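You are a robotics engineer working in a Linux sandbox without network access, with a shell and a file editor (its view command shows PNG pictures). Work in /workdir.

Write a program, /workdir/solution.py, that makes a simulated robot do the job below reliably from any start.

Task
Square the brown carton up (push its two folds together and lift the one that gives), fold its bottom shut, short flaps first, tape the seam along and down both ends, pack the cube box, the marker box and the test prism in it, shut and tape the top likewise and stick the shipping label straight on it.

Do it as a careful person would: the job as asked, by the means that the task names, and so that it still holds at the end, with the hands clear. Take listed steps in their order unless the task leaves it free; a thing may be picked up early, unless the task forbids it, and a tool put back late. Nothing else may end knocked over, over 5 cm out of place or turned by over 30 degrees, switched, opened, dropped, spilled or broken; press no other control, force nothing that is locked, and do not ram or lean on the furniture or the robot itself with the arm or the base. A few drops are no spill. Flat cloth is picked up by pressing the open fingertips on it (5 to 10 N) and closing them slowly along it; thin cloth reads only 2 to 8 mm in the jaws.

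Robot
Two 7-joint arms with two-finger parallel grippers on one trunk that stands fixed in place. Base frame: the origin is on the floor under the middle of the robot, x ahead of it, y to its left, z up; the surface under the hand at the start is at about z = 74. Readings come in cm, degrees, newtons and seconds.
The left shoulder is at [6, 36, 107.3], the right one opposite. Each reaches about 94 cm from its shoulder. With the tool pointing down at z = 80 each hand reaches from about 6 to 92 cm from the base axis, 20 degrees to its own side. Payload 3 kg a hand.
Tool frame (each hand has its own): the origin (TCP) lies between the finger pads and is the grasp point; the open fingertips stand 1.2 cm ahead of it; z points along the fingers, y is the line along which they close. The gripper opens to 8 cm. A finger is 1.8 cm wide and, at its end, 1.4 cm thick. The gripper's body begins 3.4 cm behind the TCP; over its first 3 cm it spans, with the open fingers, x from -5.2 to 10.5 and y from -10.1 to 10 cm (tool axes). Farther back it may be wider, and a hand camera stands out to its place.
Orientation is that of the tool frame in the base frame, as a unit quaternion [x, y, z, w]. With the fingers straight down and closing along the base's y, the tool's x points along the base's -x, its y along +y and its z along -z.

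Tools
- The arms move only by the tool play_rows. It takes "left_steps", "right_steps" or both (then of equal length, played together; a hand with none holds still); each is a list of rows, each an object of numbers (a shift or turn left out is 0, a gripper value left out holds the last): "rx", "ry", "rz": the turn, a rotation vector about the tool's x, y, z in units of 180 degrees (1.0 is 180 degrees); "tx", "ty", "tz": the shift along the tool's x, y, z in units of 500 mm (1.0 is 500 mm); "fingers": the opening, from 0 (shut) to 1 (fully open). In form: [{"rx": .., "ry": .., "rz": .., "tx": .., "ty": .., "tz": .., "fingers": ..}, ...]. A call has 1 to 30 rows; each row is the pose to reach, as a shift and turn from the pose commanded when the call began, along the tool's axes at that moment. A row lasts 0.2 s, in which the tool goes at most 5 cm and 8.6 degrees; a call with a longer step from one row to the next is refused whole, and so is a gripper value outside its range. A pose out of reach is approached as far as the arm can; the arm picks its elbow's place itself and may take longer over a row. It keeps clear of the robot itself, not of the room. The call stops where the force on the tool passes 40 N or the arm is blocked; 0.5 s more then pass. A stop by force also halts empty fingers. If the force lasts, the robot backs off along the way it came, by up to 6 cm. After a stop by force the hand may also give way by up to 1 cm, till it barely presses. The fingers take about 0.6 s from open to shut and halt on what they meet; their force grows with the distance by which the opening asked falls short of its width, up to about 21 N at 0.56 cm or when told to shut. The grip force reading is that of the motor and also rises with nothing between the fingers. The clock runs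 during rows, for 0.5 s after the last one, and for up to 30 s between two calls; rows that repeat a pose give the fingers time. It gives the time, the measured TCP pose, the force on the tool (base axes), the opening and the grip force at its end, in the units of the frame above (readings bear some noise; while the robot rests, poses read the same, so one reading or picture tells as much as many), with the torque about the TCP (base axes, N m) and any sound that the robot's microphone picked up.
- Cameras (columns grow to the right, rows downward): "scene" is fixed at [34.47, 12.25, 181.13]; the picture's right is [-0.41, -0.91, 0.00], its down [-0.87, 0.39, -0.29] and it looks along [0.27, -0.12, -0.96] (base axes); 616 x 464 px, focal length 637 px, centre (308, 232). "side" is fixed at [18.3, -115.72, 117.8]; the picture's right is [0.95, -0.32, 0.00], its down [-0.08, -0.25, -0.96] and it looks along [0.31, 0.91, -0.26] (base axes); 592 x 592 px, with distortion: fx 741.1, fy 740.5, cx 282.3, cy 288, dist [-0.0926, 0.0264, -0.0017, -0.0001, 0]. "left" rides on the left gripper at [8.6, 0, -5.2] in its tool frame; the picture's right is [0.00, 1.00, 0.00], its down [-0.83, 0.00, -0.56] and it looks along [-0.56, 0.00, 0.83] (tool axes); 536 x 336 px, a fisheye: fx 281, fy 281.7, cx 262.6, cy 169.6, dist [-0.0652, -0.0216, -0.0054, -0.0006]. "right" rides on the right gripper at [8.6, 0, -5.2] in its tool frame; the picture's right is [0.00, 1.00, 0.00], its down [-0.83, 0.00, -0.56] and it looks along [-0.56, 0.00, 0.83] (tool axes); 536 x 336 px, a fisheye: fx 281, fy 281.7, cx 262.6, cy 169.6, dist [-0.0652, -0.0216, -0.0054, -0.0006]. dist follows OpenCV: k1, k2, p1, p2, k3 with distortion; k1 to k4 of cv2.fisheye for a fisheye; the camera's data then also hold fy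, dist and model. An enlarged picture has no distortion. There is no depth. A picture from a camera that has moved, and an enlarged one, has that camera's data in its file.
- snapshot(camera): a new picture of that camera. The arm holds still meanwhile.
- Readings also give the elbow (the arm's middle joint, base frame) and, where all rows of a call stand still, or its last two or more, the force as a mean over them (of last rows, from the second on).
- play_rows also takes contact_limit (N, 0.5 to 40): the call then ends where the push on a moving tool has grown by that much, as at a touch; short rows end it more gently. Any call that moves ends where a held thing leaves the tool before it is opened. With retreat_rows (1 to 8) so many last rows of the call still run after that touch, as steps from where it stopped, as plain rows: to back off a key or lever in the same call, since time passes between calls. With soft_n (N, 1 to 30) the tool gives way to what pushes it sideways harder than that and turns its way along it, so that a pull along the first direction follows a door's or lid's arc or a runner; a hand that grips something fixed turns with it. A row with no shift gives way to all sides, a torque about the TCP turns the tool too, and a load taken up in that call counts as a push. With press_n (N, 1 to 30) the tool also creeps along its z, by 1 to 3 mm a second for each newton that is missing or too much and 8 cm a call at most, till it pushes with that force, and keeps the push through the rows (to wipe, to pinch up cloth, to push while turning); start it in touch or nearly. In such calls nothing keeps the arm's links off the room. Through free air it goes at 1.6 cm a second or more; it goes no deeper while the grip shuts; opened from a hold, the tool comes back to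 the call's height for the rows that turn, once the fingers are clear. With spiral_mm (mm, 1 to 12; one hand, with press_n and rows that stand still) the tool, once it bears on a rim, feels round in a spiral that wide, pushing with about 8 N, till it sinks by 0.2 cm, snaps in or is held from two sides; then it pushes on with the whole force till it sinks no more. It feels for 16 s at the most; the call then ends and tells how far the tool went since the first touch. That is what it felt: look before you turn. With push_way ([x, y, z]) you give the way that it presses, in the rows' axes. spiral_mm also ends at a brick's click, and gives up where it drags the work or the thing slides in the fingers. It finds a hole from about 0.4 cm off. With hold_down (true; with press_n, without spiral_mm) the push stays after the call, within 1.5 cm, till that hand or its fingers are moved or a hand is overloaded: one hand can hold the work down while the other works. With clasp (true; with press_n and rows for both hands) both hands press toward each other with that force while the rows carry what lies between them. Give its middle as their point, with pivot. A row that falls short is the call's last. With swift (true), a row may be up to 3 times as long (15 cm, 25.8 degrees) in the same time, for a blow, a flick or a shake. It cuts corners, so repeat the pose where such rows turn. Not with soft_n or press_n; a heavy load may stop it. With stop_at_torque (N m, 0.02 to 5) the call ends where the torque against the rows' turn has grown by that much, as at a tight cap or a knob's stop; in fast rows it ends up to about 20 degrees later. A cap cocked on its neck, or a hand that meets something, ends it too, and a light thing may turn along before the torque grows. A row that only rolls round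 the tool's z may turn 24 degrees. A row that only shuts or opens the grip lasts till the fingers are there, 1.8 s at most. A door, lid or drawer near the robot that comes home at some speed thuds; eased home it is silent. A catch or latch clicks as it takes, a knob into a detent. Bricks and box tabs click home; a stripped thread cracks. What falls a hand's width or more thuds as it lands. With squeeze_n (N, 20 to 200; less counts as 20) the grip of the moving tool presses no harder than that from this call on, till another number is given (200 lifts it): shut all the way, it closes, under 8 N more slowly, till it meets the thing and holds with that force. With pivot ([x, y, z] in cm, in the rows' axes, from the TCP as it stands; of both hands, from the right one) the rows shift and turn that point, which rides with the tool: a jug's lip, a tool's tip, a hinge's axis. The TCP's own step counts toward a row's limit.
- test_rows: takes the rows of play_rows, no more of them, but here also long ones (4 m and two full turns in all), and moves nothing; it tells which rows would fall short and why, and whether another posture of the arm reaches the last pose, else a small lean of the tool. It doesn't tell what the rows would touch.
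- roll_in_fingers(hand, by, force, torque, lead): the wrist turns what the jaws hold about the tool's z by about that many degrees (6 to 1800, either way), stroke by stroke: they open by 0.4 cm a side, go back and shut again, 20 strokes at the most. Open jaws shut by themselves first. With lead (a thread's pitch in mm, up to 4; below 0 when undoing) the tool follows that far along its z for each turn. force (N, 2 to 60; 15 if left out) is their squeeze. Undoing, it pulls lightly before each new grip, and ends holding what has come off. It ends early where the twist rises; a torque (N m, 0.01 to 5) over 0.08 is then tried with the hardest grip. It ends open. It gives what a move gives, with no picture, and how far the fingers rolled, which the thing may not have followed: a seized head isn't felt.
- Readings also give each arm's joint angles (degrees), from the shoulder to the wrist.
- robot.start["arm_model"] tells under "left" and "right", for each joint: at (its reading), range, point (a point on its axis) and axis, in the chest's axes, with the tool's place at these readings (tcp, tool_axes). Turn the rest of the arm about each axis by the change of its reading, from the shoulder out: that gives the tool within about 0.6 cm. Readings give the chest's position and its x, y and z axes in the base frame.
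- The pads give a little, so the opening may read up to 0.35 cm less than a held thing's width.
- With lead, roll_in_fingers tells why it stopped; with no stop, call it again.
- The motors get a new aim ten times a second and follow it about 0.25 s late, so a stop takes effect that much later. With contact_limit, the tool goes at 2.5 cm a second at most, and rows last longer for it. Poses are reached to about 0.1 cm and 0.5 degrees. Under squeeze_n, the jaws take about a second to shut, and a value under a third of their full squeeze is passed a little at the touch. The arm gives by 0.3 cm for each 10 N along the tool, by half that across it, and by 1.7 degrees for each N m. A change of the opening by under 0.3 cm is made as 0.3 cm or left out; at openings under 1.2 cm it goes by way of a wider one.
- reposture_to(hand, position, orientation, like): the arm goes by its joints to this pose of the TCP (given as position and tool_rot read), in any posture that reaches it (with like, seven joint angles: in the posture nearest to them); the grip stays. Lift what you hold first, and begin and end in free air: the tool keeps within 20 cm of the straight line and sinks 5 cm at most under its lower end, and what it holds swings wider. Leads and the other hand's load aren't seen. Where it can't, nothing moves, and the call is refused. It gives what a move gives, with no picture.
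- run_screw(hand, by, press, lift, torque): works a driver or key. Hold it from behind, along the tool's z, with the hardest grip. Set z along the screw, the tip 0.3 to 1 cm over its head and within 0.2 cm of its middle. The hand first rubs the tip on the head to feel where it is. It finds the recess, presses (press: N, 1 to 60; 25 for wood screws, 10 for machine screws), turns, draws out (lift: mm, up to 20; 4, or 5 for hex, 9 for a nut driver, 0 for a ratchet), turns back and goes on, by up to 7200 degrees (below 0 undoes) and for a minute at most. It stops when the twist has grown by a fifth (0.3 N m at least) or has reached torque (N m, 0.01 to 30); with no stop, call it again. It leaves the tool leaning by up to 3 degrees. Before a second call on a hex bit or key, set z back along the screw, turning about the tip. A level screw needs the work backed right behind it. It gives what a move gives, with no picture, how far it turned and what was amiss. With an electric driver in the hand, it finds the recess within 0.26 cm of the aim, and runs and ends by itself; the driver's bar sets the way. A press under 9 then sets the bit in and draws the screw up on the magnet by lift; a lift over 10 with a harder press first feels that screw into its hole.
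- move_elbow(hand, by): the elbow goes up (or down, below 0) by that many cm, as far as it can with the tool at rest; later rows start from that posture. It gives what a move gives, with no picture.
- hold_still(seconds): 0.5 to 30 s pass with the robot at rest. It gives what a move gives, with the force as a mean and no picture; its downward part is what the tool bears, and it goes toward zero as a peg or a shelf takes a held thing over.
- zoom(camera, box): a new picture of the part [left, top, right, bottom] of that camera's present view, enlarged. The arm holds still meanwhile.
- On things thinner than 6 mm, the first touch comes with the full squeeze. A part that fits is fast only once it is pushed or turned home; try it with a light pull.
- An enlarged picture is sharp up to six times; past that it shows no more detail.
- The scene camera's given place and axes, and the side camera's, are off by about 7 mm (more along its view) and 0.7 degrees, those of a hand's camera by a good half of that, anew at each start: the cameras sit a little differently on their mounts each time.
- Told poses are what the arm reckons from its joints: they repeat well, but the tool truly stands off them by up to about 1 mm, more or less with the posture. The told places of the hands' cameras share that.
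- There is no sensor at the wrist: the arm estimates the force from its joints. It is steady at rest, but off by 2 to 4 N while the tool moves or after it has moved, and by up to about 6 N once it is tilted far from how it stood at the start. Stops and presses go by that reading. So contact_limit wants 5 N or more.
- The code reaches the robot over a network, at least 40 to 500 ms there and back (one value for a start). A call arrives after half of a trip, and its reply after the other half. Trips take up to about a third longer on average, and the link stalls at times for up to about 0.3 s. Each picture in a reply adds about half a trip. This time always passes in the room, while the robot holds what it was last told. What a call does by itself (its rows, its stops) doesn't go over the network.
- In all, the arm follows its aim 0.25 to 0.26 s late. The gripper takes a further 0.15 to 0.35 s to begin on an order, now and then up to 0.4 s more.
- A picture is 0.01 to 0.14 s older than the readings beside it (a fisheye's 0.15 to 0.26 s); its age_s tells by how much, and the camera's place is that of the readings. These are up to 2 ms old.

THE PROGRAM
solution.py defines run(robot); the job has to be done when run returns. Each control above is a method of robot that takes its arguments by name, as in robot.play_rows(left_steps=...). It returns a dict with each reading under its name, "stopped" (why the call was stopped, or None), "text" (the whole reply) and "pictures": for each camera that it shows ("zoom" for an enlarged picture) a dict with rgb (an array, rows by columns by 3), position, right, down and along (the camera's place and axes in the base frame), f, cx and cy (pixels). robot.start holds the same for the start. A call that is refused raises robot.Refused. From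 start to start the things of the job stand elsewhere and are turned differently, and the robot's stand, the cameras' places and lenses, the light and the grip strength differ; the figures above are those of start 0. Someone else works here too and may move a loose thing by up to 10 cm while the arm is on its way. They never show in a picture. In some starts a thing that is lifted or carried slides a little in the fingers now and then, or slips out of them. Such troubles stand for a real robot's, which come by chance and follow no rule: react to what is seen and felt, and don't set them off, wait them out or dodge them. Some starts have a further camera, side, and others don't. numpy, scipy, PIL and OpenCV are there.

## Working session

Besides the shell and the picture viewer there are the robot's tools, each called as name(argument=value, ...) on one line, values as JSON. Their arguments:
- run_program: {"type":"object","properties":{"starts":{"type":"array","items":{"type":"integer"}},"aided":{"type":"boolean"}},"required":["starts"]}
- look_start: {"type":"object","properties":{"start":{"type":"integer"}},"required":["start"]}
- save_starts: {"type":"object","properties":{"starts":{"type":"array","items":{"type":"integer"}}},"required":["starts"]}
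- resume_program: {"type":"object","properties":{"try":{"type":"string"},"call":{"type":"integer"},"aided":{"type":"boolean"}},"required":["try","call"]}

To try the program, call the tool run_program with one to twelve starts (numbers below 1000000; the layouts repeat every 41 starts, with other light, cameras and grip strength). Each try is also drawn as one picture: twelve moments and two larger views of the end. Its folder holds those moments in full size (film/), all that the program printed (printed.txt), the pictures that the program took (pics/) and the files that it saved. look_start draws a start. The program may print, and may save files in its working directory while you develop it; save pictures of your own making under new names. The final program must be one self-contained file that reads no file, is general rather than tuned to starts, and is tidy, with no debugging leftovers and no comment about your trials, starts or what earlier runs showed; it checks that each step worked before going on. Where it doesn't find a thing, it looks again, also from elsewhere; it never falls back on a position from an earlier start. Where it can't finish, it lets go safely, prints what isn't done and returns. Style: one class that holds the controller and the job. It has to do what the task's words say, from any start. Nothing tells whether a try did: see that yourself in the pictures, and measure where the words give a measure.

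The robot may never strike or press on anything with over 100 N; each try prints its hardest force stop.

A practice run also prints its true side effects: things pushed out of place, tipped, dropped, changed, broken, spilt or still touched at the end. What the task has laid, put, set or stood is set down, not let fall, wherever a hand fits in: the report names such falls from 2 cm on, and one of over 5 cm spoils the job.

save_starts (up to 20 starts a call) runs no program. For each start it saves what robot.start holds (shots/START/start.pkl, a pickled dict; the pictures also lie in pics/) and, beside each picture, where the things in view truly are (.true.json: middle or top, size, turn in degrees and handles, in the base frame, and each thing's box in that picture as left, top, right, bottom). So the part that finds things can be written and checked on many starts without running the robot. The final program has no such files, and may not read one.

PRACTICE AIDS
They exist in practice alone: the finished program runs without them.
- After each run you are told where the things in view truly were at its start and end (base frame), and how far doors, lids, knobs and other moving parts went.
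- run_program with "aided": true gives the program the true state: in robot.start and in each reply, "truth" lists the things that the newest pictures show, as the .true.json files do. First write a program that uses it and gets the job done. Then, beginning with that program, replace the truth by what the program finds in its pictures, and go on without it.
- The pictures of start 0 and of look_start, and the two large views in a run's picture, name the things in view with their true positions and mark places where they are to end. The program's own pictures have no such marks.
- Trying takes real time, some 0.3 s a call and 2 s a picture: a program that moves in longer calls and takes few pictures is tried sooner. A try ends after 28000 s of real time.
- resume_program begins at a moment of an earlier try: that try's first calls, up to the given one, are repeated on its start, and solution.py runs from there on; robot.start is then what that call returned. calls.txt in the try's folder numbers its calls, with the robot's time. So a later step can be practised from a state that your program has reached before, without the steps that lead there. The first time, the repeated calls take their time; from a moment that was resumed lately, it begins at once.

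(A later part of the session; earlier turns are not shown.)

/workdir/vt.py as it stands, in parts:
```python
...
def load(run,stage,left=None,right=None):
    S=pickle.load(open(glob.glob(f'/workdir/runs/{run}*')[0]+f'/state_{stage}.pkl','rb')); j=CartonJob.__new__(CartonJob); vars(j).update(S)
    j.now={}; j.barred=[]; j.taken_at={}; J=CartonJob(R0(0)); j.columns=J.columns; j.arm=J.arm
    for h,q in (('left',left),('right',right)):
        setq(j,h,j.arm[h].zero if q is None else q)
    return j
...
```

```bash
cd /workdir; grep -l JUMP runs/*/log.txt runs/*/printed.txt 2>/dev/null | head; grep -h "^## item" runs/07[13]*/log.txt | cut -c1-130 | head -40; ls runs | tail -32 | tr '\n' ' '; head -60 runs/073_start8/log.txt | tail -16 | cut -c1-220
```

```text
## item cube box [79.9 41.6] y152 s0.42 true ([79.8, 41.9, 75.5], 153.0)
## item cube box [79.4 41.8] y153 s0.90 true ([79.8, 41.9, 75.5], 153.0)
## item cube box [79.6 44.2] y153 s0.91 true ([79.8, 44.5, 75.5], 153.0)
## item marker box [83.7 18.4] y-12 s0.95 true ([83.8, 18.6, 75.7], 168.0)
## item marker box [75.5 13.5] y168 s0.94 true ([75.6, 13.8, 75.7], 168.0)
## item test prism [56.5 31.8] y56 s0.92 true ([56.5, 31.6, 75.8], 146.0)
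## item cube box [66.2 31.9] y21 s0.94 true ([66.1, 31.8, 75.5], 22.0)
## item marker box [65.3 16. ] y44 s0.94 true ([65.3, 15.8, 75.7], 45.0)
## item test prism [52.6  6.1] y100 s0.93 true ([52.4, 6.2, 75.8], 10.0)
## item test prism [52.3  9.3] y100 s0.93 true ([52.4, 9.2, 75.8], 10.0)
## item cube box [55.2  3.7] y-4 s0.98 true ([54.9, 3.6, 75.5], -4.0)
## item cube box [51.9  7.8] y-4 s0.95 true ([52.3, 7.9, 75.5], -4.0)
## item marker box [59.6 17.9] y108 s0.96 true ([59.5, 18.1, 75.7], -72.0)
## item test prism [56.8 30.8] y162 s0.93 true ([56.5, 30.8, 75.8], -108.0)
## item cube box [37.1 33.2] y-15 s0.75 true ([36.7, 33.3, 75.5], 165.0)
## item marker box [45.8 14.3] y22 s0.94 true ([45.9, 14.4, 75.7], 22.0)
## item test prism [33.3 14.3] y176 s0.92 true ([33.2, 14.3, 75.8], -94.0)
## item cube box [82.7 14.9] y161 s0.78 true ([83.7, 14.6, 75.5], -19.0)
## item cube box [83.3 14.7] y161 s0.93 true ([83.7, 14.6, 75.5], -19.0)
## item cube box [81.7 12.2] y161 s0.70 true ([82.2, 12.0, 75.5], -18.0)
## item marker box [52.1 43. ] y88 s0.93 true ([52.1, 42.8, 75.7], -92.0)
## item test prism [68.2 36.1] y133 s0.91 true ([68.0, 36.4, 75.8], -136.0)
## item cube box [48.6 13. ] y38 s0.94 true ([48.7, 12.9, 75.5], 38.0)
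## item cube box [49.4 13. ] y38 s0.95 true ([49.5, 12.9, 75.5], 38.0)
## item cube box [51.7 12.9] y38 s0.96 true ([51.8, 12.8, 75.5], 38.0)
## item marker box [63.3 21.2] y15 s0.94 true ([63.4, 21.2, 75.7], 15.0)
## item test prism [52.7 30.2] y111 s0.91 true ([52.7, 30.3, 75.8], -159.0)
054_start0 055_start0 056_start0 057_start0 058_start0 059_start0 060_start0 061_start0 062_start0 063_start0 064_start0 065_start0 066_start16 066_start2 066_start4 066_start8 067_start16 068_start16 069_start16 070_start16 071_start12 071_start2 071_start22 071_start30 072_start30 073_start2 073_start34 073_start35 073_start8 074_start34 075_start34 076_start34 45 repo t77 l[57.2 10.7 87.5] F[ 0.2  2.5 -0.1] g4.00 q[ 26  20   0 124   4  34 -48] r[ 39.2 -36.  115. ] F[-0.3 -1.9 -1.9] g4.00 q[ 10 -45 -11 148  -1  73 -56]
46 repo t79 l[57.2 10.6 87.5] F[-0.5  0.5 -0.8] g4.00 q[ 26  20   0 124   4  34 -48] r[ 57.5 -32.5 109. ] F[ 0.8 -2.  -1.9] g4.00 q[ 12  -4 -12 121  16  67 -46]
47 repo t81 l[57.2 10.6 87.5] F[-1.4  1.7 -1.4] g4.00 q[ 26  20   0 124   4  34 -48] r[ 71.5 -29.2  88.5] F[ 0.  -1.4 -0.6] g4.00 q[ 12  37 -13  94  33  62 -38]
48 play t83 l[58.   8.3 77.5] F[-0.1  2.6 -1.1] g5.00 q[ 27  35   1 119   4  24 -46] r[ 71.4 -29.2  78.5] F[ 0.7 -2.5 -0.9] g4.00 q[ 10  47 -10  92  36  54 -42]
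49 play t85 l[58.2  7.9 75.5] F[-1.   2.   0.9] g5.00 q[ 27  38   1 117   4  23 -46] r[ 71.4 -29.2  76.5] F[ 0.2 -1.6 -0.7] g4.00 q[ 10  49  -9  92  36  53 -42]
50 play t87 l[58.3  7.9 75.5] F[-3.6 11.4  1.7] g5.00 q[ 29  38  -1 116   6  24 -47] r[ 70.8 -27.4  76.6] F[  4.2 -14.3  -0.1] g4.22 q[ 11  48  -9  94  36  51 -41]
51 play t93 l[58.2  8.6 76.1] F[-0.9 -0.4  1.5] g5.00 q[ -4  42  30 126  17   2 -70] r[ 68.  -19.   91.5] F[-0.2 -1.4 -0.8] g5.55 q[ 28  28 -16 105  20  50 -18] !stopped in row 24 (right hand): the force on the tool pass
## ! 51 stopped in row 24 (right hand): the force on the tool passed its limit at 45 N (the readin 
## STOPPED 51 in open_walls: a move was stopped (stopped in row 24 (right hand): the force on the tool passed its limit at 45 N (the readings are from after the stop); the command
52 play t95 l[58.2  8.6 76. ] F[-0.3  1.1 -0.7] g5.00 q[ -4  42  30 126  17   1 -70] r[ 68.1 -19.5 101. ] F[-0.4 -1.6 -0.1] g4.51 q[ 28  20 -17 101  16  60 -15]
53 play t100 l[ 57.8   9.8 100.9] F[-0.9  2.2 -0.8] g5.00 q[-18   5  43 129  27  33 -67] r[ 68.1 -19.5 101. ] F[ 0.1 -2.2 -0.5] g4.51 q[ 28  20 -17 101  16  60 -15]
54 repo t102 l[ 39.2  10.  115. ] F[0.7 1.2 1.5] g5.00 q[ 32 -30   4 138   6  64 -25] r[ 68.1 -19.5 101. ] F[-0.4 -1.8 -0.6] g4.51 q[ 28  20 -17 101  15  60 -15]
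55 repo t104 l[ 39.2  10.  115. ] F[ 2.2  1.2 -2.8] g5.00 q[ 32 -30   4 138   6  64 -25] r[ 39.2 -36.  115. ] F[ 1.2 -2.1 -1.4] g4.51 q[ 10 -46 -11 148  -1  73 -56]
56 hold t106 l[ 39.2  10.  115. ] F[ 2.   1.2 -2.7] g5.00 q[ 32 -30   4 138   6  64 -25] r[ 39.2 -36.  115. ] F[ 1.1 -2.1 -1. ] g4.51 q[ 10 -46 -11 148  -1  73 -56]
## saw [62.3 -2.3] y-70.6 o1.6 f[] s1.00 | C[62.3, -2.3, 74.2] y-70 t0 I[58.1, -3.8, 82.4] w[] b-,-,-,0 t-,-,-,- 
## plan ['left', 'right'] 2.8 [array([ 27,  19,  -2, 126,   5,  33, -50]), array([ 10,  35,  -9,  95,  30,  60, -35])]
```

```bash
cd /workdir; grep -n "saw" runs/073_start8/log.txt | head -5 | cut -c1-200; sed -n 61,80p runs/073_start8/log.txt | cut -c1-200; for r in 071_start12 071_start22 071_start30 073_start2 073_start35 073_start34; do grep -A12 "== room" runs/$r/log.txt | grep play | sed -n 3,4p | cut -c1-170; done
```

```text
28:## saw [65.5 -2.6] y-79.6 o2.0 f[] s0.99 | C[65.5, -2.5, 74.2] y-79 t0 I[61.1, -3.3, 82.3] w[] b-,-,-,- t-,-,-,- 
42:## saw [62.4 -4. ] y-70.3 o2.0 f[] s1.00 | C[62.5, -4.0, 74.2] y-70 t0 I[58.3, -5.5, 82.3] w[] b-,-,-,0 t-,-,-,- 
59:## saw [62.3 -2.3] y-70.6 o1.6 f[] s1.00 | C[62.3, -2.3, 74.2] y-70 t0 I[58.1, -3.8, 82.4] w[] b-,-,-,0 t-,-,-,- 
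77:## saw [62.5 -2.8] y-70.3 o91.4 f[] s0.96 | C[62.6, -2.8, 74.2] y-70 t0 I[58.4, -4.3, 82.3] w[91.2] b-,-0,0,0 t-,-,0,0 
99:## saw [53.1 -9.8] y-27.9 o69.0 f[] s0.89 | C[53.1, -9.8, 74.2] y-28 t0 I[51.0, -13.7, 82.3] w[68.3] b-,-0,0,-1 t-,-,0,0 
59 repo t110 l[57.1 12.3 87.5] F[-0.3  2.   1.7] g5.00 q[ 26  19  -1 126   5  33 -50] r[ 39.2 -36.  115. ] F[ 0.3 -1.2 -0.9] g4.51 q[ 10 -46 -11 148  -1  73 -56]
60 repo t112 l[57.1 12.4 87.5] F[ 0.8  2.4 -0.2] g5.00 q[ 26  19  -1 126   5  33 -50] r[ 57.5 -31.9 109. ] F[-0.6 -2.4 -0.4] g4.51 q[ 10  -5 -10 122  14  66 -45]
61 repo t114 l[57.1 12.4 87.5] F[-0.3  0.2 -1.7] g5.00 q[ 26  19  -1 126   5  33 -50] r[ 71.2 -27.6  88.5] F[ 0.8 -1.4 -1. ] g4.51 q[  8  35  -7  96  29  60 -34]
62 play t116 l[57.9 10.  77.5] F[-0.3  2.1  0.7] g5.00 q[ 28  34  -1 120   6  24 -49] r[ 71.2 -27.6  78.5] F[ 0.6 -2.  -1.9] g4.00 q[  7  46  -5  94  32  52 -38]
63 play t118 l[58.1  9.6 75.5] F[0.9 1.4 1. ] g5.00 q[ 28  37  -1 119   6  22 -49] r[ 71.2 -27.7  76.6] F[ 1.3 -1.3 -1.1] g4.00 q[  7  48  -4  93  32  50 -39]
64 play t120 l[58.2  9.5 75.4] F[-4.7 11.6  2.2] g5.00 q[ 28  37  -1 118   6  23 -49] r[ 70.5 -25.8  76.6] F[  4.2 -13.8  -0.4] g4.22 q[  9  47  -5  95  33  48 -38]
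65 play t127 l[58.  10.1 75.7] F[-3.8 11.7 -1.9] g5.00 q[ -8  43  32 127  17   0 -73] r[ 65.7 -11.7  91.8] F[ 2.4 -8.  13.8] g4.07 q[ 30  27 -10 106  14  48  -7]
66 play t130 l[53.6 22.  97.8] F[-2.1  1.5  0.5] g5.00 q[-16  -4  31 139  16  40 -68] r[ 65.7 -11.5  91.8] F[ 2.2 -2.2 12.5] g4.00 q[ 30  27 -10 106  13  48  -7]
67 play t135 l[53.6 22.  97.8] F[-1.1 -1.   0.8] g5.00 q[-16  -4  31 139  16  40 -68] r[61.7 -0.7 87.3] F[ 1.9 -4.1  4.4] g4.03 q[ 38  33  -8 103  14  44   2]
68 hold t165 l[53.6 22.  97.8] F[-1.1 -1.1  0.8] g5.00 q[-16  -4  31 139  16  40 -68] r[61.7 -0.7 87.3] F[ 1.9 -3.5  4.6] g4.00 q[ 38  33  -8 103  14  44   2]
69 play t169 l[53.6 21.9 97.8] F[-1.4 -1.7  0.4] g5.00 q[-16  -4  31 139  16  40 -68] r[ 65.5 -11.5  91.7] F[-0.7 -1.4  2.2] g4.00 q[ 30  27 -10 106  14  48  -7]
70 play t170 l[53.7 21.9 97.8] F[-1.3 -1.8  1.5] g5.00 q[-16  -4  31 139  16  40 -68] r[ 65.8 -12.4  98.5] F[ 0.7 -0.7 -1. ] g4.00 q[ 29  21 -10 103  12  56  -6]
71 repo t173 l[ 39.1  10.  115. ] F[-2.1  2.8  1.8] g5.00 q[ 32 -29   5 138   6  64 -25] r[ 65.8 -12.4  98.5] F[ 0.2 -0.7 -0.5] g4.00 q[ 29  21 -10 103  12  56  -6]
72 repo t175 l[ 39.1  10.  115. ] F[-0.9  2.   0.8] g5.00 q[ 32 -29   5 138   6  64 -25] r[ 54.7 -26.7 111.9] F[ 0.8 -0.4 -0.6] g4.00 q[ 19 -12 -10 126   6  64 -31]
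73 repo t176 l[ 39.1  10.  115. ] F[-1.6  2.2 -0.8] g5.00 q[ 32 -29   5 138   6  64 -25] r[ 39.2 -36.  115. ] F[ 0.3 -2.1  0.3] g4.00 q[ 10 -46 -11 148  -1  73 -56]
74 hold t178 l[ 39.2  10.  115. ] F[-1.6  2.2 -0.9] g5.00 q[ 32 -29   5 138   6  64 -25] r[ 39.2 -36.  115. ] F[ 0.3 -2.1  0.2] g4.00 q[ 10 -46 -11 148  -1  73 -56]
## saw [62.5 -2.8] y-70.3 o91.4 f[] s0.96 | C[62.6, -2.8, 74.2] y-70 t0 I[58.4, -4.3, 82.3] w[91.2] b-,-0,0,0 t-,-,0,0 
## == square call 76 t 178 cpu 4
## plan ['right'] 2083.1 [array([ -56,   27,   89,  158, -161,   67, -123])]
## plan ['right'] 34.1 [array([ -22,   -2,   63,  156, -155,   57,   81])]
48 play t91 l[66.6 11.6 75.5] F[ 1.1 10.9 -0.1] g5.02 q[ 20  45   1 101   3  33 -72] r[ 66.4 -25.6  76.5] F[  0.  -12.8   2.6] g4.23 q[ 13  40  -6 110  47  36 -31]
49 play t97 l[66.6 12.5 75.7] F[-0.2 11.5 -1.7] g4.99 q[ -4  48  24 106  19  25 -96] r[ 66.5 -10.8  91.7] F[-0.5 -6.9 14.8] g4.09 q[ 37  28 -17 105  18  47  10]
50 play t89 l[72.8 -0.5 75.5] F[-2.6 12.   2.4] g5.00 q[ 25  64   5  66  -3  49 -51] r[ 79.  -37.3  76.6] F[  3.5 -13.8   1.9] g4.12 q[  1  61 -10  69  34  60 -33]
51 play t96 l[72.6  0.3 75.6] F[-0.6 10.6 -3.5] g5.00 q[  8  61  22  83   8  26 -69] r[ 76.6 -22.6  91.8] F[ 2.8 -6.5 14.1] g4.07 q[ 23  41 -18  84  20  58 -11]
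48 play t89 l[75.3 -3.5 75.5] F[-0.2 11.8 -1. ] g5.00 q[ 28  78   4  39  -2  63 -70] r[ 68.9 -40.3  76.5] F[ -1.9 -11.5   0.3] g4.13 q[  1  43  -8 104  44  40 -32]
49 play t95 l[75.4 -2.6 75.6] F[ 1.2 10.5 -4. ] g5.00 q[ 14  71  18  57  11  48 -86] r[ 71.5 -25.6  91.7] F[-1.9 -6.2 14.4] g4.03 q[ 22  30 -16 102  18  49   6]
75 play t140 l[50.5 -3.5 75.4] F[ 5.  12.3  2.1] g5.00 q[ 36  39   5 116  -2  24 -58] r[ 43.9 -40.2  76.6] F[ -1.  -15.3  -0.5] g4.26 q[  75  -73 -115  148  -85   47   42
76 play t147 l[50.7 -2.7 75.6] F[ 1.7 13.8 -2.7] g5.00 q[  3  45  34 122  11  10 -83] r[ 46.6 -25.6  91.7] F[ -1.8 -10.8  21.1] g3.99 q[ 94 -59 -86 148 -67  61  68]
36 play t66 l[64.9 14.9 75.5] F[ 0.7 11.1  1.8] g5.02 q[ 17  42   2 108   2  29 -77] r[ 62.1 -22.3  76.6] F[  0.4 -13.6  -0.1] g4.22 q[ 18  36  -6 118  52  30 -29]
37 play t73 l[65.  15.8 75.8] F[-1.4 14.2  2.1] g5.02 q[  -8   45   25  110   21   26 -104] r[63.4 -7.5 91.7] F[ -1.3 -10.8  13.8] g4.18 q[ 40  26 -16 108  16  45  19]
51 play t115 l[49.2  2.6 75.4] F[ 0.  14.   3.3] g5.00 q[ 36  34   1 126   4  19 -56] r[ 49.1 -34.7  76.6] F[  1.5 -13.9   3.1] g4.24 q[  5  23  -4 142  59  27 -55]
52 play t122 l[49.2  3.4 75.6] F[-1.2 15.6 -0.8] g5.00 q[ -5  42  37 133  15   1 -82] r[ 49.3 -19.8  91.8] F[-1.6 -9.2 21. ] g4.08 q[ 18   0   1 146  10  33  11]
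```

```bash
cd /workdir; cat > /tmp/j.py <<'E'
import glob,json,re,pickle,sys,numpy as np
for r in sorted(glob.glob('runs/0[6-9]*')):
    try: V=pickle.load(open(r+'/views.pkl','rb'))
    except Exception: continue
    last={}
    for v in V:
        for k,t in v[5].items():
            if k in('cube box','marker box','test prism','red tape gun','brown carton','label feeder'):
                if k in last and np.linalg.norm(np.subtract(t['centre'],last[k][0]))>2.5 and (k not in('brown carton','red tape gun') or v[1] in('survey','room','square')) and (k in('brown carton','red tape gun') or t['centre'][2]<77 and np.linalg.norm(np.subtract(t['centre'],last[k][0]))<14):
                    print(r[5:],k,last[k],'->',t['centre'],v[0],v[1])
                last[k]=(t['centre'],v[0])
E
python /tmp/j.py | cut -c1-150 | tail -42
```

```text
066_start16 brown carton ([62.8, -3.2, 74.2], 26) -> [62.8, -7.0, 74.2] 39 room
066_start16 cube box ([46.6, -9.4, 76.2], 453) -> [48.5, -7.3, 76.2] 461 tape2
066_start2 brown carton ([50.3, -9.2, 74.2], 35) -> [48.2, -15.9, 74.2] 44 room
066_start8 brown carton ([65.5, -2.5, 74.2], 26) -> [62.6, -3.9, 74.2] 41 room
071_start12 red tape gun ([69.9, -38.3, 76.9], 15) -> [66.5, -56.3, 76.9] 25 room
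071_start12 brown carton ([67.5, 3.0, 74.2], 31) -> [66.3, -1.0, 74.2] 42 room
071_start12 cube box ([79.8, 41.9, 75.5], 252) -> [79.8, 44.5, 75.5] 260 pack
071_start12 marker box ([83.8, 18.6, 75.7], 287) -> [75.6, 13.8, 75.7] 296 pack
071_start22 red tape gun ([67.1, -49.1, 76.9], 15) -> [62.5, -62.0, 76.9] 25 room
071_start22 brown carton ([67.5, -6.6, 74.2], 31) -> [74.7, -12.9, 74.2] 43 room
071_start22 test prism ([52.4, 6.2, 75.8], 359) -> [52.4, 9.2, 75.8] 371 pack
071_start22 cube box ([52.2, -9.3, 76.2], 454) -> [55.1, -8.2, 76.2] 490 tape2
071_start30 red tape gun ([69.5, -46.9, 76.9], 15) -> [60.9, -62.1, 76.9] 25 room
071_start30 brown carton ([72.8, -8.9, 74.2], 30) -> [72.9, -15.9, 74.2] 41 room
071_start30 cube box ([54.9, 3.6, 75.5], 240) -> [52.3, 7.9, 75.5] 252 pack
071_start30 cube box ([48.6, -14.6, 76.2], 387) -> [50.8, -12.3, 76.2] 396 tape2
072_start30 marker box ([54.3, -20.4, 76.2], 397) -> [50.9, -20.5, 76.2] 416 long2
073_start2 red tape gun ([44.9, -48.3, 76.9], 15) -> [42.0, -61.9, 76.9] 49 room
073_start2 brown carton ([50.3, -9.2, 74.2], 56) -> [48.3, -15.9, 74.2] 68 room
073_start34 red tape gun ([52.5, -45.7, 76.9], 15) -> [42.9, -62.0, 76.9] 28 room
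073_start34 brown carton ([50.2, -4.2, 74.2], 34) -> [49.1, -10.0, 74.2] 45 room
073_start35 red tape gun ([65.0, -40.6, 76.9], 15) -> [61.4, -55.3, 76.9] 25 room
073_start35 cube box ([83.7, 14.6, 75.5], 246) -> [82.2, 12.0, 75.5] 254 pack
073_start8 red tape gun ([63.7, -47.4, 76.9], 15) -> [56.0, -62.0, 76.9] 25 room
073_start8 brown carton ([65.5, -2.5, 74.2], 30) -> [62.5, -4.0, 74.2] 43 room
073_start8 cube box ([45.8, -9.6, 76.2], 480) -> [48.0, -7.7, 76.2] 491 tape2
```

```bash
cd /workdir; cp -r src old/src_077; ./mk quiet
```

```text
(no output)
```

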